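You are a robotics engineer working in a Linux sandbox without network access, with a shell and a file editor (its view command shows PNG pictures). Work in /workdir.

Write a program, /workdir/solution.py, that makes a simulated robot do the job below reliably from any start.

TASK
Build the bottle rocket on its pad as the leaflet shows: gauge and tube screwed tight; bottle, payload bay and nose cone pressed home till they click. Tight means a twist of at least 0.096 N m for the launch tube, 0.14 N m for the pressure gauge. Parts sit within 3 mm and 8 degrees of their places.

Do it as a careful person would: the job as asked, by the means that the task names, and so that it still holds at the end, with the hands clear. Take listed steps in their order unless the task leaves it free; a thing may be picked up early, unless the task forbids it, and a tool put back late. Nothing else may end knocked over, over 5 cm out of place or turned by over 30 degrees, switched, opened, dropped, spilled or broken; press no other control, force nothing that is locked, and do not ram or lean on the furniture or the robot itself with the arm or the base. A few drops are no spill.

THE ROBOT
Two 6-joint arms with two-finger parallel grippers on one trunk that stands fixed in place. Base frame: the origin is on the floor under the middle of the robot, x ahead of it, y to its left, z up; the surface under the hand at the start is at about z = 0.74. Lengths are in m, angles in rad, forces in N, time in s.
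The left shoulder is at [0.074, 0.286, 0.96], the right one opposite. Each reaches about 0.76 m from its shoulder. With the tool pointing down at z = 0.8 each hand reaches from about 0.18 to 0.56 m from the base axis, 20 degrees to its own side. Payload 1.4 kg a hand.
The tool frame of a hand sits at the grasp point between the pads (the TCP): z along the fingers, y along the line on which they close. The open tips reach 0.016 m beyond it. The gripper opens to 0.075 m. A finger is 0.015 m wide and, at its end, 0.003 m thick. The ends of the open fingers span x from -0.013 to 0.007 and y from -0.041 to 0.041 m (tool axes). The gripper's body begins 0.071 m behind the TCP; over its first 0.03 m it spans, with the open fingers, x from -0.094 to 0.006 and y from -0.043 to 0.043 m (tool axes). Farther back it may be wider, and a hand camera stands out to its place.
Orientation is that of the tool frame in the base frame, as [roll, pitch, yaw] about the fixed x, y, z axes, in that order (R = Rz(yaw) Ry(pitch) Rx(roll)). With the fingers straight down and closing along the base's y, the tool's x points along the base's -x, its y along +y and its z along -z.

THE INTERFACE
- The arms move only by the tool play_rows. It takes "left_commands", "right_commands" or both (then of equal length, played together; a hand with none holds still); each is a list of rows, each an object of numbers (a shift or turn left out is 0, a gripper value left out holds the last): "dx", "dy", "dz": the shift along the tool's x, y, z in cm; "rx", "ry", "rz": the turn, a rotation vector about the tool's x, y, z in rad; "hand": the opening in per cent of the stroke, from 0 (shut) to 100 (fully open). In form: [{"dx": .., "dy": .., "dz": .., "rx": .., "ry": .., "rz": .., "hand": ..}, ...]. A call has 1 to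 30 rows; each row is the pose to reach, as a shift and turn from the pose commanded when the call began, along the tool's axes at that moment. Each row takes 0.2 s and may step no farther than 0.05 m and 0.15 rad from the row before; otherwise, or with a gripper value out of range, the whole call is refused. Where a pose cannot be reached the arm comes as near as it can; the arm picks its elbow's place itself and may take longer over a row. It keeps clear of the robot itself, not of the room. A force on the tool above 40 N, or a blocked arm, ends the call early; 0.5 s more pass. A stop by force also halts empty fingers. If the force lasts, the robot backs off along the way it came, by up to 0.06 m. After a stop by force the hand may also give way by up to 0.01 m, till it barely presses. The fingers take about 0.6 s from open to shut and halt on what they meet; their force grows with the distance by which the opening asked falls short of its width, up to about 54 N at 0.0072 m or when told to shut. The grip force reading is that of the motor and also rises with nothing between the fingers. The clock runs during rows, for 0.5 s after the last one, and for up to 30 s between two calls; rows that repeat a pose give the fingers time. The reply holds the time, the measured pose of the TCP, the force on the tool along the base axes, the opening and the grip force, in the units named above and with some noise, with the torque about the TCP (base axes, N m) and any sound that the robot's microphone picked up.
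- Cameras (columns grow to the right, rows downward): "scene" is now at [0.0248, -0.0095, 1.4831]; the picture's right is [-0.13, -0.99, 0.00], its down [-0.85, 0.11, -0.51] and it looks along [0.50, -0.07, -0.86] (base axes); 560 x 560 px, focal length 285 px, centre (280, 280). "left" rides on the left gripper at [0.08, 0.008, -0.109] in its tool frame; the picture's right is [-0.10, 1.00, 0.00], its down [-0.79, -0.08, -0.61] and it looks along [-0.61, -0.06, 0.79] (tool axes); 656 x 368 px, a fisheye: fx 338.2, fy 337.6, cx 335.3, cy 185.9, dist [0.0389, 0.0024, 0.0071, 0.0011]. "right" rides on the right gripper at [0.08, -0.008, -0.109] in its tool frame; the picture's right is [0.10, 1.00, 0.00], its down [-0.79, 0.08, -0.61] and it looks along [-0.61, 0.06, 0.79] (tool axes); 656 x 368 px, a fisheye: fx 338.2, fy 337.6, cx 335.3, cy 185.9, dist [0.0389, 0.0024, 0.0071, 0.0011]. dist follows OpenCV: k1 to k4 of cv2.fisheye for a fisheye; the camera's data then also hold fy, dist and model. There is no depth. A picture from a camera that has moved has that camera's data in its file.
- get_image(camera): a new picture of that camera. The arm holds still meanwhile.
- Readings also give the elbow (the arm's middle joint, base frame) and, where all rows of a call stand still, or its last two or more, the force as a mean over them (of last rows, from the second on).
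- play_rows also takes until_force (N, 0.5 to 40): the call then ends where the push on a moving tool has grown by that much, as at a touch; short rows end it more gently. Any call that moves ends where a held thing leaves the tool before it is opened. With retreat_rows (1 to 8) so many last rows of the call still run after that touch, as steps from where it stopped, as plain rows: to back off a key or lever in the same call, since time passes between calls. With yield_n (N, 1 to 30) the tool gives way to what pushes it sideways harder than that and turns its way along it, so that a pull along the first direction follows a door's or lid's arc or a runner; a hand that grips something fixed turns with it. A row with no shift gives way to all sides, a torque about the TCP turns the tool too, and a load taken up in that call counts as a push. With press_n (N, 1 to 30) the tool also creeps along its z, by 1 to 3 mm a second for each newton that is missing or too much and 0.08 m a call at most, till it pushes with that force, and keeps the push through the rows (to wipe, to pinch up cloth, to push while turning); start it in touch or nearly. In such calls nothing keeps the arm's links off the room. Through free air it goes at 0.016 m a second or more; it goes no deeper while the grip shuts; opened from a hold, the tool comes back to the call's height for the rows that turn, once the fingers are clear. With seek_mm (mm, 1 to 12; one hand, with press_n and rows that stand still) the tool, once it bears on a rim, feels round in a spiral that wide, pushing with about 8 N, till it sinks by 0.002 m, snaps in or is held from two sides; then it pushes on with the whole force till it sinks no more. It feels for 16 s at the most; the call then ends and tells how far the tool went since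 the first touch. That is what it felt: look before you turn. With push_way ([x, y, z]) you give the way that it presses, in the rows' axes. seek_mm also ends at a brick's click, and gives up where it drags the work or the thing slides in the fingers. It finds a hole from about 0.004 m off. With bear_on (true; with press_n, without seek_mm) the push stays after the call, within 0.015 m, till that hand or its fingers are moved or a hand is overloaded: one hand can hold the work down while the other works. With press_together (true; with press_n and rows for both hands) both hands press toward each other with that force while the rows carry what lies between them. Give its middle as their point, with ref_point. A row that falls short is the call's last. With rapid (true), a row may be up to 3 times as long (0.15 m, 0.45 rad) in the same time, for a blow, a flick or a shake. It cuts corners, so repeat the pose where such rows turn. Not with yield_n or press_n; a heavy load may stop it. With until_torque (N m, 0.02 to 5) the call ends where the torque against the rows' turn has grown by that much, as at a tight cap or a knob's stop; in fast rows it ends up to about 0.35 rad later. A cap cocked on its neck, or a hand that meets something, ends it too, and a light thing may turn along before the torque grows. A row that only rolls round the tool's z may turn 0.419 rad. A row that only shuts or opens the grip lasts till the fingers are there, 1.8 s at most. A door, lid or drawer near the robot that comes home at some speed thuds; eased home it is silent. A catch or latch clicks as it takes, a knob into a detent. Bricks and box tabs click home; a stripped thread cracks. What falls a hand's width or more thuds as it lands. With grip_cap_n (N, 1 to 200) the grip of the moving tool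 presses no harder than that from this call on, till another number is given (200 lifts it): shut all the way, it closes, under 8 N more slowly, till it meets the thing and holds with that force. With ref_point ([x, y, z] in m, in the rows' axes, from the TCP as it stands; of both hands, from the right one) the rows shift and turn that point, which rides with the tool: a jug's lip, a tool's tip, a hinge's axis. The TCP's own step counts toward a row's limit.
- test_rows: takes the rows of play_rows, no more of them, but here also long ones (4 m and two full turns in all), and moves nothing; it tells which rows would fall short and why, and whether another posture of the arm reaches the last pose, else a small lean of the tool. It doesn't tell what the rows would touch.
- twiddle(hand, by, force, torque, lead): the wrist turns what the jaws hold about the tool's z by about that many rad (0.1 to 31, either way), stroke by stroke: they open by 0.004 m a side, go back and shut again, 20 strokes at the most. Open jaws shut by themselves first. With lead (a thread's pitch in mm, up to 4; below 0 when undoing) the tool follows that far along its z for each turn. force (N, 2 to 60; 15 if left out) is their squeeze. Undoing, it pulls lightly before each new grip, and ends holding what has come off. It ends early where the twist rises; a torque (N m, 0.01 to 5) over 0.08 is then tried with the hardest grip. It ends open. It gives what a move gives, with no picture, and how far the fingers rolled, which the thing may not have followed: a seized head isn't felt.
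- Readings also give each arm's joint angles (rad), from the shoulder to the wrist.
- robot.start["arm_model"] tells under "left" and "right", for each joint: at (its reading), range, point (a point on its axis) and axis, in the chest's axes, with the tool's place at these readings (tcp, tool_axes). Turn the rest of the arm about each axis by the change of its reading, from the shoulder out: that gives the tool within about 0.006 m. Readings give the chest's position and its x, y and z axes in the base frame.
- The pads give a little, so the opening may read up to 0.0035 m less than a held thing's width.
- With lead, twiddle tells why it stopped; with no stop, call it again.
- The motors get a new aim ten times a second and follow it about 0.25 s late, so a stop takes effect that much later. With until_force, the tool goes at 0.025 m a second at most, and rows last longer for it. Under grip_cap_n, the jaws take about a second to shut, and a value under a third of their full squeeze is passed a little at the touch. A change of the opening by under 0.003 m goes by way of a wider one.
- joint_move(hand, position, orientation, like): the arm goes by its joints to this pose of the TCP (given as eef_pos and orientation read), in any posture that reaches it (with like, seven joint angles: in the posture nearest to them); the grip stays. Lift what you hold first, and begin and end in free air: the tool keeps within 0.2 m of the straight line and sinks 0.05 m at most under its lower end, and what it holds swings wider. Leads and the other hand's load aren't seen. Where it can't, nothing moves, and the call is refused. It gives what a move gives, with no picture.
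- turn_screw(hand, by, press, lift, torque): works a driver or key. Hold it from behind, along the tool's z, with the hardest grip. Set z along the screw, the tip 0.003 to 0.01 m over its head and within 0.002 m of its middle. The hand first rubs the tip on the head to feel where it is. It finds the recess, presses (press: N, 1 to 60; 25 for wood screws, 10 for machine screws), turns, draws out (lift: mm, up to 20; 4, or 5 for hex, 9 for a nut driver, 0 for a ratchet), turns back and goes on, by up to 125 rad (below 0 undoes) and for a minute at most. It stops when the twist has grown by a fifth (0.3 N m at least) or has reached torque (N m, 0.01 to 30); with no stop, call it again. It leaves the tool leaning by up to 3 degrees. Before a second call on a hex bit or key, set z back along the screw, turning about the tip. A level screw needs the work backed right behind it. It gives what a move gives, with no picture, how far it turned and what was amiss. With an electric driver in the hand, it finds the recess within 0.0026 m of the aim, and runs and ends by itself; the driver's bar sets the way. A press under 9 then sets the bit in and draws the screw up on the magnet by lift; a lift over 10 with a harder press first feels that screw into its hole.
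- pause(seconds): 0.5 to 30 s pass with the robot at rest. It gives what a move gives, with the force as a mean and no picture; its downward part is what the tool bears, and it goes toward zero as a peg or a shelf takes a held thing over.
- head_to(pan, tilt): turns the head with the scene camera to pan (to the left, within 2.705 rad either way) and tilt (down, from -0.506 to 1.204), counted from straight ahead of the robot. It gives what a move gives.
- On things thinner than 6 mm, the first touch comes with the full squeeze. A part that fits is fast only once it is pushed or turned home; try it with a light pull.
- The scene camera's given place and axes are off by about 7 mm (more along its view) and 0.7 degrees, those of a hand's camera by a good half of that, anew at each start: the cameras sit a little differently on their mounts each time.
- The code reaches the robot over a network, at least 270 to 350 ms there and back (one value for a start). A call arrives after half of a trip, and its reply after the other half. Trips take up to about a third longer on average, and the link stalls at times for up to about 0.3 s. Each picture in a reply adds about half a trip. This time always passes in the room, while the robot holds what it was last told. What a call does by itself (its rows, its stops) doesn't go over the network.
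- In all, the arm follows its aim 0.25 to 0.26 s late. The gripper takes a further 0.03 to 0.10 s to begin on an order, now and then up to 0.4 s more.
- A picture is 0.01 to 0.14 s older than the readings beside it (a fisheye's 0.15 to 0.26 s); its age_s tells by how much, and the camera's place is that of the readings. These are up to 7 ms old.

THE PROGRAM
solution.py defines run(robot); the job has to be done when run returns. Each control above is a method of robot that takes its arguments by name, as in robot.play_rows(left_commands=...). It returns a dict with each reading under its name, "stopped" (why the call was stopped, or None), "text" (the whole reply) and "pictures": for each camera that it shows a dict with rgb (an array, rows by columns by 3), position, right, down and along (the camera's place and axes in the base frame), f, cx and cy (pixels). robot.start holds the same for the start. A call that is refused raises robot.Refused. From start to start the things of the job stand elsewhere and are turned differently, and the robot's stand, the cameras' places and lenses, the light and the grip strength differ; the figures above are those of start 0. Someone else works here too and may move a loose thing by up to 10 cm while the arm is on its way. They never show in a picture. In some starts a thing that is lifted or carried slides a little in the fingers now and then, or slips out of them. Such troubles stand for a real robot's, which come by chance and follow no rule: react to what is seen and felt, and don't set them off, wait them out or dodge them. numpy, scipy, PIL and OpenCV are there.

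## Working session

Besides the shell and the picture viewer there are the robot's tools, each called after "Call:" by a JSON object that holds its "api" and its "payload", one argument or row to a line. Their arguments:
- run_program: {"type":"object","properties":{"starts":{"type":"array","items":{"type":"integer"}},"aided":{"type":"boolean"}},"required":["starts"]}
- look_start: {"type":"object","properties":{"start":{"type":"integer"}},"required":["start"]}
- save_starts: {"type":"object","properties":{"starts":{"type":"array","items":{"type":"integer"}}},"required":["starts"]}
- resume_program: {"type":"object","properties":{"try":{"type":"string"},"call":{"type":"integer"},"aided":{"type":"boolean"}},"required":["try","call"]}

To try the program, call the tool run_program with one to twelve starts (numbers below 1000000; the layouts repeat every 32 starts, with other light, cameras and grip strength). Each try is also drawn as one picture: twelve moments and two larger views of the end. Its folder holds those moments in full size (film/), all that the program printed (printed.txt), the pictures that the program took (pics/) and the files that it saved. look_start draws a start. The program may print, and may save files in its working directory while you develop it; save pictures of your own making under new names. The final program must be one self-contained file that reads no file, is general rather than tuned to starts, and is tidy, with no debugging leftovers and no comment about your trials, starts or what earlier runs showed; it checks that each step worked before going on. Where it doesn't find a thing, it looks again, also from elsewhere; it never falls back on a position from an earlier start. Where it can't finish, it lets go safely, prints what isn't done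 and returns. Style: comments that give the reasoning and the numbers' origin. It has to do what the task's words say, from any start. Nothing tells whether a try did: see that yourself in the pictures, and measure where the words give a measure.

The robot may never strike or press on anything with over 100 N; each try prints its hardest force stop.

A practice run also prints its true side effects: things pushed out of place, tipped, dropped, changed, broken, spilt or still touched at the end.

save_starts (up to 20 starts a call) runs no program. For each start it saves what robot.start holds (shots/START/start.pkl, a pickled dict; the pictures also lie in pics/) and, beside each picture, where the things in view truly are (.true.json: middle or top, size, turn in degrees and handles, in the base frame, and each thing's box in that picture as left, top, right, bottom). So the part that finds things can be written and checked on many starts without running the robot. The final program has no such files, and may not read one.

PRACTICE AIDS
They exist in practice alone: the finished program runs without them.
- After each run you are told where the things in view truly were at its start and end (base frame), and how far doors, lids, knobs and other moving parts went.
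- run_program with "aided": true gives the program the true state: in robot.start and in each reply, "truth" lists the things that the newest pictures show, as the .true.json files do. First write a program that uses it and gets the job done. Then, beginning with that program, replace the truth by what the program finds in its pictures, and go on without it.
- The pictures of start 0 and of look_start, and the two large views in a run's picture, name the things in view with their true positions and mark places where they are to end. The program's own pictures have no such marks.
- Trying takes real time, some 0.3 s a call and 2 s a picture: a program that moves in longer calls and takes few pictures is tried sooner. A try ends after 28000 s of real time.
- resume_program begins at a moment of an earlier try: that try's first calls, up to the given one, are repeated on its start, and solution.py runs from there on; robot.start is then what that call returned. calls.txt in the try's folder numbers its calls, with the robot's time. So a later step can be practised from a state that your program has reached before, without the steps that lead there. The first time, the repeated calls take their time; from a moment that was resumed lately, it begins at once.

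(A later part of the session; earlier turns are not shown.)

```bash
cd /workdir && cat src/g_sight.py
```

```text
# ---------------------------------------------------------------------------
# Finding things and keeping track of them
# ---------------------------------------------------------------------------

# The colours by which each kind is sought, and the height and half width of that patch in mm.
# The large and striking come first, so that they are not taken for something smaller.
TELLTALES = dict(
    pad=(['green'], 22, 70), leaflet=(['green'], 41, 32), rack=(['wood', 'red'], 20, 55),
    stand=(['wood'], 20, 35), can=(['blue'], 35, 32), collar=(['yellow'], 28, 26),
    nose=(['red'], 45, 32), bay=(['white'], 22, 30), gauge=(['white', 'black'], 25, 20),
    chute=(['orange'], 22, 15), seal=(['black'], 5, 16), ballast=(['lead'], 12, 21),
    bottle=(['red'], 91, 22), tube=(['white'], 20, 14), fin=(['red'], 10, 22))
LEAFLET_PATCH = (0.143, 0.022, 0.041)       # its dark green picture of the rocket from above
FURNITURE = ('pad', 'leaflet', 'rack', 'stand')
PALE = ('tube', 'bay')      # on their shaded side these have the table's colour
# Scores of View.match(): enough from one picture, enough from several, and proof of absence.
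SURE, SEEN, UNSEEN = 0.5, 0.33, -0.15
AREA = (0.505, 0), (0.335, 0.7)       # the middle and the half sizes of where things are sought
first = operator.itemgetter(0)


def resting_poses(kind, fallen):
    """The ways in which a thing may stand or lie on a flat surface, its middle over the origin."""
    yaws = dict(can=np.arange(0, 90, 15), leaflet=np.arange(-115, -64, 5)).get(
        kind, np.arange(0, 360, 15) if kind in FURNITURE + ('fin',) else [0])
    turns = [rot_z(yaw * DEG) for yaw in yaws]
    if fallen and kind not in FURNITURE:
        if kind in ('gauge', 'collar', 'can', 'bottle', 'bay', 'ballast'):
            turns += [R @ rot_x(TURN / 2) for R in turns]
        rolls = dict(can=[45], fin=[0, 180], seal=[]).get(kind, [0])
        leans = dict(gauge=[58, 90], collar=[97]).get(kind, [90])
        turns += [rot_z(yaw * DEG) @ rot_x(tilt * DEG) @ rot_z(roll * DEG)
                  for yaw in range(0, 360, 20) for tilt in leans for roll in rolls]
    shape = SHAPES[kind]
    return [frame([*-(R @ shape.centre)[:2], -(shape.corners @ R[2]).min()], R) for R in turns]


class World:
    def __init__(self, start, make_arm):
        self.state = state = Filter()
        self.arms = [make_arm(state, name, start) for name in ('left', 'right')]
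        self.head = Node(state, None, camera_pose(start['pictures']['scene']))
        self.head_camera = Node(state, self.head, np.eye(4), six(5, 5, 8, 0.5, 0.5, 0.5))
        self.table_colours = {}
        self.parts = parts = {kind: Thing(state, kind) for kind in TELLTALES
                              if kind not in ('tube', 'fin')}
        parts['socket'] = Thing(state, 'socket', parts['pad'], frame(SOCKET_PLACE),
                                six(1, 1, 0.3, 0, 0, 0))
        parts['stud'] = Thing(state, 'stud', parts['pad'], frame(STUD_PLACE), six(2, 2, 0.5, 0, 0, 0))
        parts['tube'] = Thing(state, 'tube', parts['stand'], STAND_HOLE, six(2, 2, 0.5, 1, 1, 0))
        self.fins = [Thing(state, 'fin', parts['rack'], slot, six(2, 1, 0.3, 1, 0.3, 1))
                     for slot in RACK_SLOTS]
        parts['rocket'] = Thing(state, 'rocket', parts['socket'])     # the room that it will take up
        parts['rocket'].found = False
        self.things = [*parts.values(), *self.fins]
        self.scores = {}
        self.setbacks = 0       # how often the present step has gone wrong
        self.footprint = []     # places where things have stood, which therefore are table

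    def bodies(self, camera, without=()):
        return ([body for arm in self.arms for body in arm.bodies(camera) if body[2] not in without]
                + [(thing.shape, thing.pose(), thing) for thing in self.things
                   if thing.known() and thing not in without] + [(TRUNK, np.eye(4), None)])

    def group(self, node):
        """A node with all that rides on it."""
        return [node] + [t for t in self.things if t is not node and t.found and t.rides_on(node)]

    def ground(self, p):
        """The height of what a loose thing would lie on at p."""
        pad = self.parts['pad']
        on_pad = pad.found and (abs(carry(inv(pad.local), p)[:2]) < pad.shape.high[:2]).all()
        return TABLE + PAD_TOP * on_pad

    def posture(self):
        return [(arm.q, arm.gap) for arm in self.arms], self.head.local

    def revisit(self, views):
        """Each of some views in turn, with the robot as it stood for that picture."""
        now = self.posture()
        for view in [*views, None]:
            joints, self.head.local = view.posture if view else now
            for arm, (arm.q, arm.gap) in zip(self.arms, joints):
                arm.correct(0)
            if view:
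                yield view

    def study(self, picture, camera, focus=(), widely=False):
        """Learn from a picture. The things in focus are checked more closely than the rest.
        A loose thing that is not where it was is sought all over the picture."""
        view = View(picture, camera, self.posture())
        self.table_colours[camera] = view.read_colours(self.bodies(camera),
                                                       self.table_colours.get(camera))
        self.scores, hints, nodes = {}, {}, []
        fingers = camera.parent.fingers if widely and camera is not self.head_camera else []
        for node in fingers + self.things:
            if node in fingers or node.known() and self.worth_fitting(view, node, focus):
                if self.track(view, node, node in focus, hints):
                    nodes.append(node)
        self.fit(view, [n for n in nodes if n in fingers or n.known()], hints)
        for thing in self.things:
            if thing in focus and (thing in nodes or thing in self.scores):
                self.scrutinise(view, thing)
            score = self.scores.get(thing, 1) * thing.found
            if thing.parent is None and score < (SEEN if thing in focus else UNSEEN):
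                self.find(thing, [view], SURE, thing.touched)
        return view

    @staticmethod
    def worth_fitting(view, thing, focus):
        middle = thing.middle()
        pixels = thing.shape.radius * view.scale(middle)
        near = any(t.rides_on(thing) for t in focus) or view.scale(middle) > 600 or not focus
        return thing.kind != 'leaflet' and near and pixels > 4 and view.shows(view.project(middle), -0.7 * pixels)

    def pixel_spread(self, view, node, X, own=False):
        """The covariance of where X shows in the picture; with own, from the node's place alone."""
        J = view.slopes(np.array([X, X]), np.eye(2)) @ (node.jacobian() - view.camera.jacobian())
        at = node.at if own else slice(None)
        return J[:, at] @ self.state.P[at, at] @ J[:, at].T

    def track(self, view, node, closely, hints):
        """Check by its colours where a node shows. Returns whether its edges should be fitted."""
        X = carry(node.pose(), node.shape.centre)
        loose = isinstance(node, Thing) and not isinstance(node.parent, Thing)
        if isinstance(node, Thing) and not (loose or closely):
            if np.trace(self.pixel_spread(view, node, X, own=True)) < 3 ** 2:
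                return True
        spread = self.pixel_spread(view, node, X)
        reach = 3 * math.sqrt(np.linalg.eigvalsh(spread)[1]) + 3 + loose * 0.012 * view.scale(X)
        group = self.group(node)
        score, share, shift, noise = view.match([(n.shape, n.pose(), n) for n in group],
                                                self.bodies(view.camera, group), min(reach, 70))
        if shift is None or share < 0.2:
            return False
        if share > 0.4:
            self.scores[node] = score
        if score < 0.15:
            return score > -0.1 and (np.trace(spread) < 3 ** 2 or closely and node.kind in PALE)
        if loose and shift @ np.linalg.solve(spread + noise, shift) > 3.5 ** 2:
            if node.parent is None:
                node.blur(six(15, 15, 0, 0, 0, 5))
            elif node.parent is view.camera.parent:
                node.blur(six(8, 0.3, 8, 0.3, 8, 0.3))      # it has slid between the pads
            else:
                return True
        hints[node] = node.shape.centre, view.project(X) + shift, noise
        return True

    @staticmethod
    def lose(thing):
        thing.last_place = thing.place()
        thing.parent, thing.found, thing.built = None, False, False

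    def trial(self, view, thing, T, reach, detail=26):
        """How well a thing shows within reach of the pose T: the score, its weight as evidence,
        the best pose, and a hint for fit()."""
        group, X = self.group(thing), carry(T, thing.shape.centre)
        pixels = view.scale(X) * thing.shape.radius
        if not view.shows(view.project(X), -0.5 * pixels):
            return 0, 0, T, None
        score, share, shift, noise = view.match(
            [(n.shape, T @ inv(thing.pose()) @ n.pose(), None) for n in group],
            self.bodies(view.camera, group), reach * view.scale(X) + 2, detail)
        if shift is None or share < (0.3 if thing.kind in FURNITURE else 0.5):
            return 0, 0, T, None
        uv = view.project(X) + shift
        return (score, share * min(1, pixels / 16), shifted(T, view.on_plane(uv, X[2]) - X),
                (thing.shape.centre, uv, noise))

    def free(self, thing, T):
        """Whether a thing could be at T without reaching deep into another."""
        points = carry(T, np.vstack([thing.shape.skin, thing.shape.centre]))
        return all(t.shape.distance(carry(inv(t.pose()), points)).min() > -0.005
                   for t in self.things if t.known() and not t.rides_on(thing))

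    def ways_to_rest(self, view, thing, uv, fallen):
        """Scores and poses in which a thing might show about a pixel: the best first, and each
        unlike those before it."""
        poses, reach = resting_poses(thing.kind, fallen), min(0.5 * thing.shape.radius + 0.01, 0.07)
        floor = TABLE if thing.kind in FURNITURE else self.ground(view.on_plane(uv, TABLE + 0.02))
        tried, given = [], []
        for T in poses:
            patch = carry(T, LEAFLET_PATCH if thing.kind == 'leaflet' else thing.shape.centre)
            up = patch[2] if fallen else TELLTALES[thing.kind][1] * MM
            T = shifted(T, [*(view.on_plane(uv, floor + up) - patch)[:2], floor])
            tried.append(self.trial(view, thing, T, reach, 16))
        for _, _, T, _ in sorted(tried, key=first, reverse=True):
            alike = [norm(offset(T, P)[3:]) for P in given if abs(P[2, 2] - T[2, 2]) < 0.2]
            if len(alike) < 3 and min(alike, default=9) > 25 * DEG:
                given.append(T)
                score, weight, T, _ = max(
                    (self.trial(view, thing, swung(T, carry(T, thing.shape.centre), rot_z(yaw * DEG)), 0.3 * reach)
                     for yaw in ((0, -5, 5) if len(poses) > 1 else (0,))), key=first)
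                yield score * weight ** 0.3, T

    def sightings(self, view, thing, fallen):
        """The poses, with their scores, in which a thing would best explain patches of its colour."""
        colours, height, half = TELLTALES[thing.kind]
        for uv in self.patches(view, self.bodies(view.camera, self.group(thing)), colours, height * MM, half * MM):
            score, T = next(self.ways_to_rest(view, thing, uv, fallen))
            if score > 0.05 and (abs(T[:2, 3] - AREA[0]) < AREA[1]).all() and (
                    thing.kind in FURNITURE or self.free(thing, T)):
                yield score, T

    def poll(self, thing, T, views):
        """The mean score of a pose in some views, and each view's trial."""
        votes = [self.trial(view, thing, T, 0.008) for view in self.revisit(views)]
        scores, weights = np.array([vote[:2] for vote in votes]).T
        return scores @ weights / (weights.sum() + 0.1), votes

    def find(self, thing, views, needed=SEEN, fallen=True):
        """Put a thing where some views agree best that it is, if they do agree on a place."""
        haunts = thing.seat.haunts() if thing.seat and not thing.found else []
        poses = [thing.pose()] * thing.found + [thing.seat.base.pose() @ local for local in haunts]
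        polls = [self.poll(thing, T, views) for T in poses]
        if max(map(first, polls), default=0) < SURE + 0.1:
            for _, T in sorted((sighting for view in self.revisit(views)
                                for sighting in self.sightings(view, thing, fallen)), key=first)[::-1]:
                apart = [norm(offset(T, P) / six(15, 15, 15, 30, 30, 30)) for P in poses]
                if len(poses) < 6 and min(apart, default=9) > 1:
                    poses.append(T)
                    polls.append(self.poll(thing, T, views))
        score, votes = max(polls, key=first, default=(-1, None))
        self.polls = [(round(float(s), 2), T[:2, 3].round(2).tolist()) for (s, _), T in zip(polls, poses)] #DEV
        if thing.kind == 'leaflet':
            needed *= 0.5       # its print and the wall behind it cost it half of its score
        if score < needed or thing.found and score < polls[0][0] + 0.1:
            return
        best = list(map(first, polls)).index(score)
        if best < len(haunts):
            self.anchor(thing, thing.seat.base, haunts[best], six(3, 3, 4, 8, 8, 4), views)
        else:
            ranked = sorted(zip(views, votes), key=lambda p: p[1][0] * p[1][1], reverse=True)
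            T = ranked[0][1][2]
            if fallen:
                T = self.which_way_up(thing, T, [view for view, _ in ranked[:4]], None if score > SURE else 0)
                if T is None:
                    return
            self.set_down(thing, T, views)
            self.footprint.append(thing.place()[:2])
        self.scores[thing] = score

    def anchor(self, thing, base, local, sigma, views):
        """Place a thing afresh and fit it to some views. Returns how much of its edges shows in them."""
        thing.put(base, local, sigma, carry(local, thing.shape.centre))
        thing.found, support = True, 0
        for view, (score, _, _, hint) in zip(self.revisit(views), self.poll(thing, thing.pose(), views)[1]):
            if score > SEEN / 2 or hint and thing.kind in PALE:
                self.fit(view, self.group(thing), {thing: hint} if score > SEEN / 2 else {})
                support += view.support(thing, self.bodies(view.camera)).sum()
        return support

    def set_down(self, thing, T, views):
        """As anchor(), for a loose thing that rests about as T has it."""
        upright = abs(T[2, 2]) > 0.999
        if not upright or len(resting_poses(thing.kind, False)) > 1:
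            T = max((swung(T, carry(T, thing.shape.centre), rot_z(yaw * DEG)) for yaw in (0, -3, 3, -7, 7)),
                    key=lambda T: self.poll(thing, T, views)[0])
        return self.anchor(thing, None, T, six(30, 30, 0.1, 0, 0, 8) if upright else six(30, 30, 2, 4, 4, 12), views)

    def which_way_up(self, thing, T, views, support=None):
        """Colours tell well where a thing is, but edges tell better how it lies. Returns the way of
        resting about T whose edges show best; or None, if T's support is not clearly outdone."""

        def lead(P):
            return 1 if P[2, 2] < 0.9 else 1.1 if thing.touched else 2

        options, merits = [T], []
        for view in self.revisit(views[:1]):
            uv = view.project(carry(T, thing.shape.centre))
            options += [P for _, P in self.ways_to_rest(view, thing, uv, True)]
        for P in options:
            with self.state.supposing():
                merits.append(lead(P) * self.set_down(thing, P, views))
        self.merits = [(round(lean(P) / DEG), round(heading(P[:3, 2]) / DEG), round(float(self.poll(thing, P, views)[0]), 2), round(float(m))) for P, m in zip(options, merits)] #DEV
        if support is None or max(merits) > 1.2 * lead(T) * max(support, 5):
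            return options[np.argmax(merits)]
        return None

    def scrutinise(self, view, thing):
        """Settle by its edges what the colours leave in doubt about a thing that is seen from close by."""
        support = view.support(thing, self.bodies(view.camera))
        if thing.parent is None and (thing.touched or support.mean() < 0.2):
            T = self.which_way_up(thing, thing.pose(), [view], support.sum())
            if T is not None:
                self.set_down(thing, T, [view])
                self.scores[thing] = self.poll(thing, thing.pose(), [view])[0]
        elif thing.parent in self.arms and len(support) > 30 and support.mean() < 0.12:
            # It may have tipped between the pads by more than the fit can follow.
            options = [swung(thing.local, np.zeros(3), rot_y(a * DEG)) for a in (0, -12, 12, -24, 24, -38, 38)]
            merits, sigma = [], six(4, 0.4, 4, 0.7, 5, 0.7)
            for local in options:
                with self.state.supposing():
                    merits.append(self.anchor(thing, thing.parent, local, sigma, [view]))
            note('  tipped?', thing.kind, len(support), round(support.sum()), np.round(merits)) #DEV
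            if max(merits) > 0.18 * len(support):
                self.anchor(thing, thing.parent, options[np.argmax(merits)], sigma, [view])
                self.scores[thing] = self.poll(thing, thing.pose(), [view])[0]
        if thing.kind in PALE:
            support = view.support(thing, self.bodies(view.camera))
            if len(support) > 20:
                self.scores[thing] = max(self.scores.get(thing, -1), 2.5 * (support.mean() - 0.03))

    @staticmethod
    def patches(view, bodies, colours, height, half):
        """The pixels of up to three patches of these colours that no known body accounts for."""
        cell = max(0.004, half / 4)
        xy = grid(np.subtract(*AREA) - 0.03, (np.add(AREA[1], 0.03) * 2 / cell).astype(int), cell)
        uv = view.project(np.dstack([xy, np.full(xy.shape[:2], TABLE + height)]))
        like = np.max([view.like(COLOURS.index(c), uv) for c in colours], 0) * view.shows(uv)
        likely = like > 0.3
        like[likely] -= view.like(view.cast(bodies, uv[likely])[3], uv[likely])
        like = np.float32(np.maximum(like, 0) * likely)
        inner, outer = (cv2.GaussianBlur(like, (0, 0), k * half / cell) for k in (0.55, 1.5))
        contrast = inner - outer
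        peaks = (contrast >= cv2.dilate(contrast, np.ones((7, 7)))) & (contrast > 0.08)
        return uv[peaks][np.argsort(-contrast[peaks])[:3]]

    def fit(self, view, nodes, hints):
        """Update the filter with the nodes' edges, seeking them ever nearer to where they should be."""
        if not nodes:
            return
        state, total, samples = self.state, np.zeros(len(self.state.P)), {}
        for i, reach in enumerate((0, 8, 5, 3, 2, 2)):
            if i in (1, 3):
                samples = view.outlines(nodes, self.bodies(view.camera))
            H, b, camera = np.zeros_like(state.P), np.zeros_like(total), view.camera.jacobian()
            for node in nodes:
                A, g = self.evidence(view, node, samples.get(node), hints.get(node), reach)
                J = node.jacobian() - camera
                H += J.T @ A @ J
                b += J.T @ g
            P = np.linalg.solve(np.eye(len(H)) + state.P @ H, state.P)
            step = P @ (b + H @ total) - total
            state.correct(step)
            total += step
        state.P = (P + P.T) / 2

    @staticmethod
    def evidence(view, node, samples, hint, reach):
        """What the picture says of a node's twist against the camera: information matrix and vector."""
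        T = node.pose()
        A, g = np.zeros((6, 6)), np.zeros(6)
        if samples and len(samples[0]) > 5:
            edges, colours, side = samples
            X, uv, normal, _ = view.edge_places(T, edges)
            miss, quality = view.find_edges(uv, normal, colours, reach)
            noise = 0.3 * reach
            weight = quality / (1 + (miss / noise) ** 2) ** 1.5 / noise ** 2
            # Blur makes an outline seem up to 0.4 pixels too wide or narrow all round.
            rows = np.c_[view.slopes(X, normal), side]
            A, g = rows.T * weight @ rows, rows.T @ (weight * miss)
            share = A[:6, 6] / (A[6, 6] + 0.4 ** -2)
            A, g = A[:6, :6] - np.outer(share, A[6, :6]), g[:6] - share * g[6]
        if hint:
            X = carry(T, hint[0])
            rows = view.slopes(np.array([X, X]), np.eye(2))
            miss = hint[1] - view.project(X)
            doubt = 1 + (reach > 0) * miss @ np.linalg.solve(hint[2], miss) / 2
            weighted = np.linalg.solve(hint[2] * doubt, rows)
            A, g = A + rows.T @ weighted, g + weighted.T @ miss
        # However many edges agree, the model's own errors set a floor to what they can tell.
        X = carry(T, node.shape.centre)
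        ray = X - view.camera.place()
        across, turn = 0.15 * MM + 0.3 / view.scale(X), 0.1 * DEG + 0.2 * MM / node.shape.radius
        along = across + norm(ray) * (0.002 + 0.25 * MM / node.shape.radius)
        floor = pose_twists(X, onto(UP, ray)) * [across, across, along, *[turn] * 3]
        damp = np.linalg.inv(np.eye(6) + A @ floor @ floor.T)
        return damp @ A, damp @ g
```

```bash
cd /workdir && cat src/h_space.py src/i_arm.py src/k_scout.py
```

```text
# ---------------------------------------------------------------------------
# Keeping clear of things
# ---------------------------------------------------------------------------

ROOMY = 0.035       # clearances are not told apart beyond this
STROKE = 0.075      # the gripper's full opening


def finger_balls():
    """Balls (x, y, z, radius) that fill the finger on the +y side."""
    balls = []
    for z in (13.7, 8, 1, -7, -15, -24, -34, -45, -55):
        front, back, inner, outer, thin = (np.interp(-z, -FINGER[:, 0], c) for c in FINGER.T[1:])
        for share in np.linspace(0, 1, math.ceil((front - back) / (9 - min(z, 0) / 8)) + 1):
            r = (outer + share * (thin - outer) - inner) / 2
            balls.append((front - r + share * (back - front + 2 * r), inner + r, z, r))
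    return np.array(balls) * MM


FINGER_BALLS = finger_balls()
# The gripper's body, its motor, the camera and its stalk; all are 4 mm larger than life.
BODY_BALLS = np.array(
    [(x, y, -84, 22) for x in (-78, -56, -32, -10) for y in (-38, -13, 13, 38)]
    + [(-44, 0, z, 42) for z in (-125, -160)] + [(80, y, -110, 19) for y in (-7, 7)]
    + [(x, 0, -128 + x / 5, 12) for x in (5, 25, 45, 62)]) * MM


def hand_balls(gap, load=np.zeros((0, 4))):
    """The hand's balls and those of its load, for an opening or for each of a stack of openings."""
    balls = np.vstack([BODY_BALLS, load, FINGER_BALLS, FINGER_BALLS * [1, -1, 1, 1]])
    side = np.repeat([0, 0.5, -0.5], [len(BODY_BALLS) + len(load), len(FINGER_BALLS), len(FINGER_BALLS)])
    return balls + np.multiply.outer(gap, np.outer(side, [0, 1, 0, 0]))


def link_balls(points):
    """Balls along the forearm and the wrist."""
    share = np.linspace(0, 1, 6)[:, None]
    line = points[..., 2:3, :] * (1 - share) + points[..., 3:4, :] * share
    line = np.concatenate([line, points[..., 4:5, :]], -2)
    return np.concatenate([line, np.full(line.shape[:-1] + (1,), 0.055)], -1)


def placed(T, balls):
    centres = carry(T, balls[..., :3])
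    return np.concatenate([centres, np.broadcast_to(balls[..., 3:], centres.shape[:-1] + (1,))], -1)


def room_between(a, b):
    """The narrowest gap between two sets of balls."""
    return (cdist(a[:, :3], b[:, :3]) - a[:, 3:] - b[:, 3]).min()


class Space:
    """What one arm has to keep clear of."""

    def __init__(self, world, arm, ignore=(), loaded=False, other_arm=True):
        self.arm = arm
        self.solids = [(inv(t.pose()), t.shape) for t in world.things if t.known()
                       and not any(t.rides_on(n) for n in (*ignore, arm))] + [(np.eye(4), TRUNK)]
        self.load = np.vstack([np.zeros((0, 4))] + [np.pad(carry(t.local, t.shape.skin), ((0, 0), (0, 1)))
                                                    for t in world.things if loaded and t.parent is arm])
        other = world.arms[world.arms[0] is arm]
        self.other = np.vstack([link_balls(other.points), placed(other.tool, BODY_BALLS[::3]),
                                [[*other.tool[:3, 3], 0.05]]]) if other_arm else np.zeros((0, 4))

    def clearance(self, q, gap, grazing=False):
        """How far the arm stays from everything, for each of a stack of joint readings.

        With grazing, the fingertips may come down to the table."""
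        points, _, tool = self.arm.chain(q)
        balls = np.concatenate([link_balls(points), placed(tool, hand_balls(gap, self.load))], 1)
        centres, radii = balls[..., :3].reshape(-1, 3), balls[..., 3].ravel()
        room = centres[:, 2] - radii - TABLE
        if grazing:
            room[(radii < 0.005) & (room > -0.0015)] += 0.01
        room = np.minimum(room, ROOMY)
        for T, shape in self.solids:
            middle = carry(inv(T), shape.centre)
            near = np.flatnonzero(centres[:, 2] - radii < middle[2] + shape.radius + ROOMY)
            near = near[norm(centres[near] - middle) - radii[near] < shape.radius + ROOMY]
            if len(near):
                room[near] = np.minimum(room[near], shape.distance(carry(T, centres[near])) - radii[near])
        room = room.reshape(len(q), -1).min(1)
        coarse = balls[:, ::3]
        if len(self.other):
            apart = norm(coarse[:, :, None, :3] - self.other[:, :3]) - self.other[:, 3] - 0.02
            room = np.minimum(room, (apart.min(2) - coarse[..., 3]).min(1))
        # The arm's own foot is a column 0.05 m in radius under its shoulder.
        camera = carry(tool, BODY_BALLS[18, :3]) - shoulder(self.arm.side)
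        return np.minimum(room, np.where(camera[:, 2] < 0.08, norm(camera[:, :2]) - 0.07, ROOMY))

    def sweep(self, a, b):
        """Joint readings from a to b, close enough together for nothing to slip between them."""
        return np.linspace(a, b, 2 + int(self.length(a, b) / 0.008))

    @staticmethod
    def length(a, b):
        """About how far the hand's farthest point goes; the figures are each joint's lever."""
        return norm((a - b) * [0.5, 0.5, 0.4, 0.24, 0.18, 0.12])

    def stops(self, start, goal):
        """Where a path may turn: above and behind both of its ends, and high over the table."""
        arm, poses = self.arm, []
        for q in (start, goal):
            T = arm.chain(q)[2]
            back, home = -T[:3, 2], -level(q[0])
            poses += [shifted(T, way * far) for far in (0.03, 0.07, 0.13, 0.2)
                      for way in (UP, back, unit(UP + home), unit(UP + 3 * home))]
        for bearing in np.linspace(start[0], goal[0], 3):
            poses += [frame(shoulder(arm.side) + out * level(bearing) + up * UP, pointing(bearing, tilt))
                      for out, up, tilt in ((0.3, 0, 0.1), (0.45, 0.03, 0.55), (0.33, 0.17, 0.5),
                                            (0.48, 0.17, 0.9))]
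        stops = arm.solve(np.array(poses))
        return np.vstack([start, goal, stops[slack(stops) > 0.03]])

    def path(self, goal, gap):
        """The shortest way by some stops that keeps clear, as closely spaced joint readings."""
        stops = self.stops(self.arm.q, goal)
        ends, at_ends = self.arm.chain(stops[:2])[2][:, :3, 3], self.clearance(stops[:2], gap)

        def spare(q, wanted):
            """Near its ends a path can't be asked for more room than the ends have."""
            away = norm(self.arm.chain(q)[2][:, None, :3, 3] - ends)
            asked = at_ends - 0.0015 + wanted * 10 * np.maximum(away - 0.05, 0)
            return self.clearance(q, gap) - np.minimum(wanted, asked.min(1))

        for wanted in (0.025, 0.008):
            cost = self.length(stops[:, None], stops) + 0.03
            bad = spare(stops, wanted) < 0
            cost[bad] = cost[:, bad] = 0
            proved = set()
            for _ in range(120):
                _, before = dijkstra(cost, indices=1, return_predecessors=True)
                if before[0] < 0:
                    break
                route = [0]
                while route[-1] != 1:
                    route.append(before[route[-1]])
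                legs = list(zip(route, route[1:]))
                for i, j in legs:
                    if (i, j) not in proved and spare(self.sweep(stops[i], stops[j]), wanted).min() < 0:
                        cost[i, j] = cost[j, i] = 0
                        break
                    proved.add((i, j))
                else:
                    return np.vstack([self.sweep(stops[i], stops[j])[1:] for i, j in legs])
        raise Trouble(f'no clear way for the {self.arm.name} arm')


# ---------------------------------------------------------------------------
# Moving an arm
# ---------------------------------------------------------------------------

class Arm(ArmModel):
    """The poses given to these methods are where the tool is to be in truth."""

    def __init__(self, robot, state, name, start):
        super().__init__(state, name, start)
        self.robot = robot
        self.command = self.reading
        self.lead = np.zeros(6)     # what is added to a command, against sag and friction
        self.opening = STROKE
        self.parked = False
        self.stopped, self.heard = None, ''

    def play(self, commands, **options):
        """Play poses as the motors count them. Returns False if that was stopped on the way."""
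        self.parked = False
        for first in range(0, len(commands), 30):
            batch = commands[first:first + 30]
            steps = inv(self.command) @ np.array(batch)
            rows = [dict(zip(('dx', 'dy', 'dz', 'rx', 'ry', 'rz', 'hand'),
                             map(float, (*100 * D[:3, 3], *rotvec(D), 100 * self.opening / STROKE))))
                    for D in steps]
            reply = self.robot.play_rows(**{f'{self.name}_commands': rows}, **options)
            self.read(reply)
            self.command = batch[-1]
            self.heard += str(reply.get('heard') or '')
            self.stopped = reply['stopped'] or ('out of reach' in reply['text'] and 'out of reach')
            if self.stopped:
                self.command = self.reading
                return False
        return True

    def follow(self, q, pace=0.045, hold=0, **options):
        """Go along joint readings, at most pace (one figure, or one for each) in a row's time."""
        poses = np.concatenate([[self.command], nudged(forward(self.side, q)[2], self.lead)])
        steps = inv(poses[:-1]) @ poses[1:]
        pace = np.broadcast_to(pace, len(q))
        # A row may step 0.05 m and 0.15 rad; slow rows turn more slowly too.
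        time = np.r_[0, np.cumsum(np.maximum(
            norm(steps[:, :3, 3]) / pace, norm(rotvec(steps)) / np.minimum(0.13, 8 * pace)) + 1e-9)]
        commands = []
        for t in np.linspace(0, time[-1], math.ceil(time[-1]) + 1)[1:]:
            i = min(np.searchsorted(time, t), len(q)) - 1
            share = (t - time[i]) / (time[i + 1] - time[i])
            commands.append(nudged(poses[i], share * offset(poses[i], poses[i + 1])))
        return self.play(commands + commands[-1:] * hold, **options)

    def reach(self, poses):
        q = self.solve(np.array(poses))
        if slack(q).min() < 0:
            raise Trouble(f'out of the {self.name} arm\'s reach')
        return q

    def line(self, T, pace=0.015):
        """Go straight to T."""
        if not self.follow(self.reach([T]), pace):
            raise Trouble(f'the {self.name} arm was stopped: {self.stopped}')

    def settle(self, T, across=0.001, along=0.002, tries=4, pace=0.015):
        """Go straight to T, and correct until the readings agree: across and along the upright.
        The height is corrected only once, as the fingers may be standing on something."""
        self.line(T, pace)
        for again in range(tries):
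            miss = offset(self.tool, T)
            if norm(miss[:2]) < across and (abs(miss[2]) < along or again) and norm(miss[3:]) < 0.012:
                return
            self.trim(T, [0.7, 0.7, 0, 0.7, 0.7, 0.7] if again else [0.9, 0.9, 0.9, 0.7, 0.7, 0.7])
            self.line(T, pace)

    def trim(self, T, share=0.9, point=None):
        """From now on, make up for a share of the tool's miss of T, as it shows at some point."""
        miss = offset(self.tool, T)
        lever = np.zeros(3) if point is None else point - self.tool[:3, 3]
        miss[:3] += np.cross(miss[3:], lever)
        miss *= share
        miss[:3] -= np.cross(miss[3:], lever)
        self.lead = np.clip(self.lead + miss, -LEAD_LIMIT, LEAD_LIMIT)

    def press(self, T, point, force):
        """With the tool at T, bear down on a point with so many N.

        Each joint is sent as far beyond as its share of the load calls for. A command that merely
        lay lower would also push outward, and cock the part."""
        torques = np.cross(self.axes, point - self.points) @ (-force * UP)
        if not self.follow(self.reach([T]) + torques / STIFFNESS, 0.008, hold=1):
            raise Trouble(f'the {self.name} arm was stopped: {self.stopped}')

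    def grip(self, opening, squeeze=None):
        """Bring the fingers to an opening, pressing with no more than a squeeze in N on the way."""
        self.opening = min(opening, STROKE)
        self.play([self.command] * (6 if squeeze else 2), **({'grip_cap_n': squeeze} if squeeze else {}))

    def roll_lag(self):
        """By how much the last joint trails its command, clockwise."""
        return (inverse(self.side, self.command) - self.q)[5]

    def ease(self):
        """Stop pushing against whatever the hand has met."""
        self.line(self.tool)


LEAD_LIMIT = six(10, 10, 14, 2, 2, 2)       # more than sag and friction call for
STIFFNESS = np.array([120, 120, 120, 45, 11, 11])   # of the joints, in N m for each rad of lag


# ---------------------------------------------------------------------------
# Looking and moving about
# ---------------------------------------------------------------------------

class Scout:
    def __init__(self, robot):
        self.robot = robot
        self.world = World(robot.start, functools.partial(Arm, robot))
        self.arms, self.parts = self.world.arms, self.world.parts

    def look(self, arm, *focus, widely=False):
        picture = self.robot.get_image(camera=arm.name)['pictures'][arm.name]
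        return self.world.study(picture, arm.camera, focus, widely)

    def look_closely(self, *focus):
        """Look with each hand that is out over the table."""
        scores = {}
        for arm in self.arms:
            if not arm.parked:
                self.look(arm, *focus)
                scores.update({t: max(s, scores.get(t, -1)) for t, s in self.world.scores.items()})
        self.world.scores = scores

    def other(self, arm):
        return self.arms[self.arms[0] is arm]

    def look_from_above(self):
        for arm in self.arms:
            self.park(arm)
        picture = self.robot.get_image(camera='scene')['pictures']['scene']
        self.world.head.local = camera_pose(picture)
        return self.world.study(picture, self.world.head_camera)

    def travel(self, arm, T):
        """Go to T by a clear way, the other arm having made room."""
        self.park(self.other(arm))
        self.move(arm, T)

    def move(self, arm, T):
        space = Space(self.world, arm, loaded=True)
        gap = max(arm.gap, arm.opening)
        q = space.path(arm.reach([T])[0], gap)
        arm.lead = np.array([0, 0, SAG, 0, 0, 0])
        if not arm.follow(q, np.clip(0.005 + 1.2 * space.clearance(q, gap), 0.008, 0.045)):
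            raise Trouble(f'the {arm.name} arm was stopped: {arm.stopped}')

    def park(self, arm):
        if not arm.parked and not any(thing.parent is arm for thing in self.world.things):
            self.move(arm, self.post(arm, 65, 0.27, 1.0, 10, 65))
            arm.parked = True

    @staticmethod
    def post(arm, bearing, out, z, tilt, facing):
        """A pose by bearing and distance from the shoulder; degrees count to the arm's own side."""
        place = shoulder(arm.side) + out * level(arm.side * bearing * DEG)
        return frame([*place[:2], z], pointing(arm.side * facing * DEG, tilt * DEG))

    def lend_an_eye(self, arm, thing, moves):
        """Bring the other hand's camera to where it sees a held thing's foot across the view of
        the holding hand, which tells depth poorly. It leaves room for some moves of that hand."""
        helper, foot = self.other(arm), thing.place()
        way, far, dip, aside, tilt = np.array(list(itertools.product(
            np.arange(0, 360, 15) * DEG, (0.2, 0.25, 0.3, 0.36), np.array([15, 25, 35, 45]) * DEG,
            np.array([-35, 0, 35]) * DEG, np.array([10, 22, 34, 46]) * DEG))).T
        rays = np.cos(dip)[:, None] * level(way) - np.sin(dip)[:, None] * UP
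        tools = frame(foot - far[:, None] * rays, pointing(way + aside, tilt)) @ frame(-helper.camera.local[:3, 3])
        x, y, z = np.einsum('nij,ni->jn', (tools @ helper.camera.local)[:, :3, :3], rays)
        across, down = abs(np.arctan2(x, z)) / DEG, np.arctan2(y, z) / DEG
        # The fingers fill the middle of the picture's lower half.
        shown = (across < 38) & (down > -20) & (down < np.where(across > 26, 8, -9))
        q = helper.solve(tools)
        able = shown & (slack(q) > 0.15)
        rays, far, tools, q = rays[able], far[able], tools[able], q[able]
        if not len(q):
            return
        space = Space(self.world, helper)
        space.other = np.vstack([space.other + [*move, 0] for move in (np.zeros(3), *moves)])
        worth = norm(np.cross(rays, unit(foot - arm.camera.place()))) / (far + 0.1)
        bodies = arm.bodies(helper.camera) + [(t.shape, t.pose(), t) for t in self.world.things
                                              if t.known() and t is not thing]
        points, best = carry(thing.pose(), thing.shape.skin), []
        for i in np.argsort(-worth):
            if len(best) < 25 and space.clearance(q[i:i + 1], helper.gap)[0] > 0.025:
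                eye = (tools[i] @ helper.camera.local)[:3, 3]
                hidden = cast(bodies, eye, unit(points - eye))[0] < norm(points - eye) - 0.003
                best.append((worth[i] * (1 - hidden.mean()), i))
        for worth, i in sorted(best)[:-4:-1]:
            with contextlib.suppress(Trouble):
                note(f'helper worth {worth:.1f} far {far[i]}') #DEV
                return self.move(helper, tools[i])

    def survey(self):
        """Find everything. Seeing the same things from many postures also tells the arms' errors."""
        world = self.world
        self.polls = {} #DEV
        self.robot.head_to(pan=0, tilt=0.95)
        views = [self.look_from_above()]
        for arm, post in itertools.product(self.arms, SURVEY):
            for kind in LANDMARKS:
                if not self.parts[kind].found:
                    world.find(self.parts[kind], views[-1:], SURE, fallen=False)
            self.travel(arm, self.post(arm, *post))
            views.append(self.look(arm, widely=True))
        for kind in TELLTALES:
            if kind in self.parts and self.parts[kind].parent is None:
                world.find(self.parts[kind], views, SEEN / 2, fallen=False)
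                self.polls[kind] = world.polls #DEV

    def seek(self, thing):
        """Find a thing, if it has been lost sight of: from above, then from ever more sides.
        Whatever else is missing is sought along with it."""
        if thing.known():
            return
        note(f'=== seek {thing.kind}') #DEV
        views = [self.look_from_above()]
        last = thing.last_place if thing.last_place is not None else self.parts['pad'].place()
        posts = sorted(((arm, self.post(arm, *post)) for arm in self.arms for post in SURVEY),
                       key=lambda p: norm(carry(p[1], [-0.08, 0, 0.2]) - last))
        for arm, T in posts:
            try:
                self.travel(arm, shifted(T, 0.02 * UP))
            except Trouble:
                continue
            views.append(self.look(arm))
            for lost in self.world.things * (len(views) % 2):
                if not lost.found and lost.kind != 'rocket':
                    self.world.find(lost, views, SEEN if len(views) < 12 else 0.7 * SEEN)
                    note('  find', lost.kind, self.world.polls, lost.parent and lost.parent.kind) #DEV
            if thing.known():
                return
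        raise Trouble(f'the {thing.kind} is not to be seen')


SAG = 0.003
LANDMARKS = ('pad', 'rack', 'stand', 'can', 'collar', 'nose')
SURVEY = [(45, 0.2, 0.97, 0, 20), (15, 0.38, 0.97, 4, -60), (-30, 0.43, 0.97, 12, -55),
          (0, 0.36, 1.0, 28, -5), (-15, 0.32, 0.97, 0, 10), (-45, 0.2, 0.97, 0, 5)]
```

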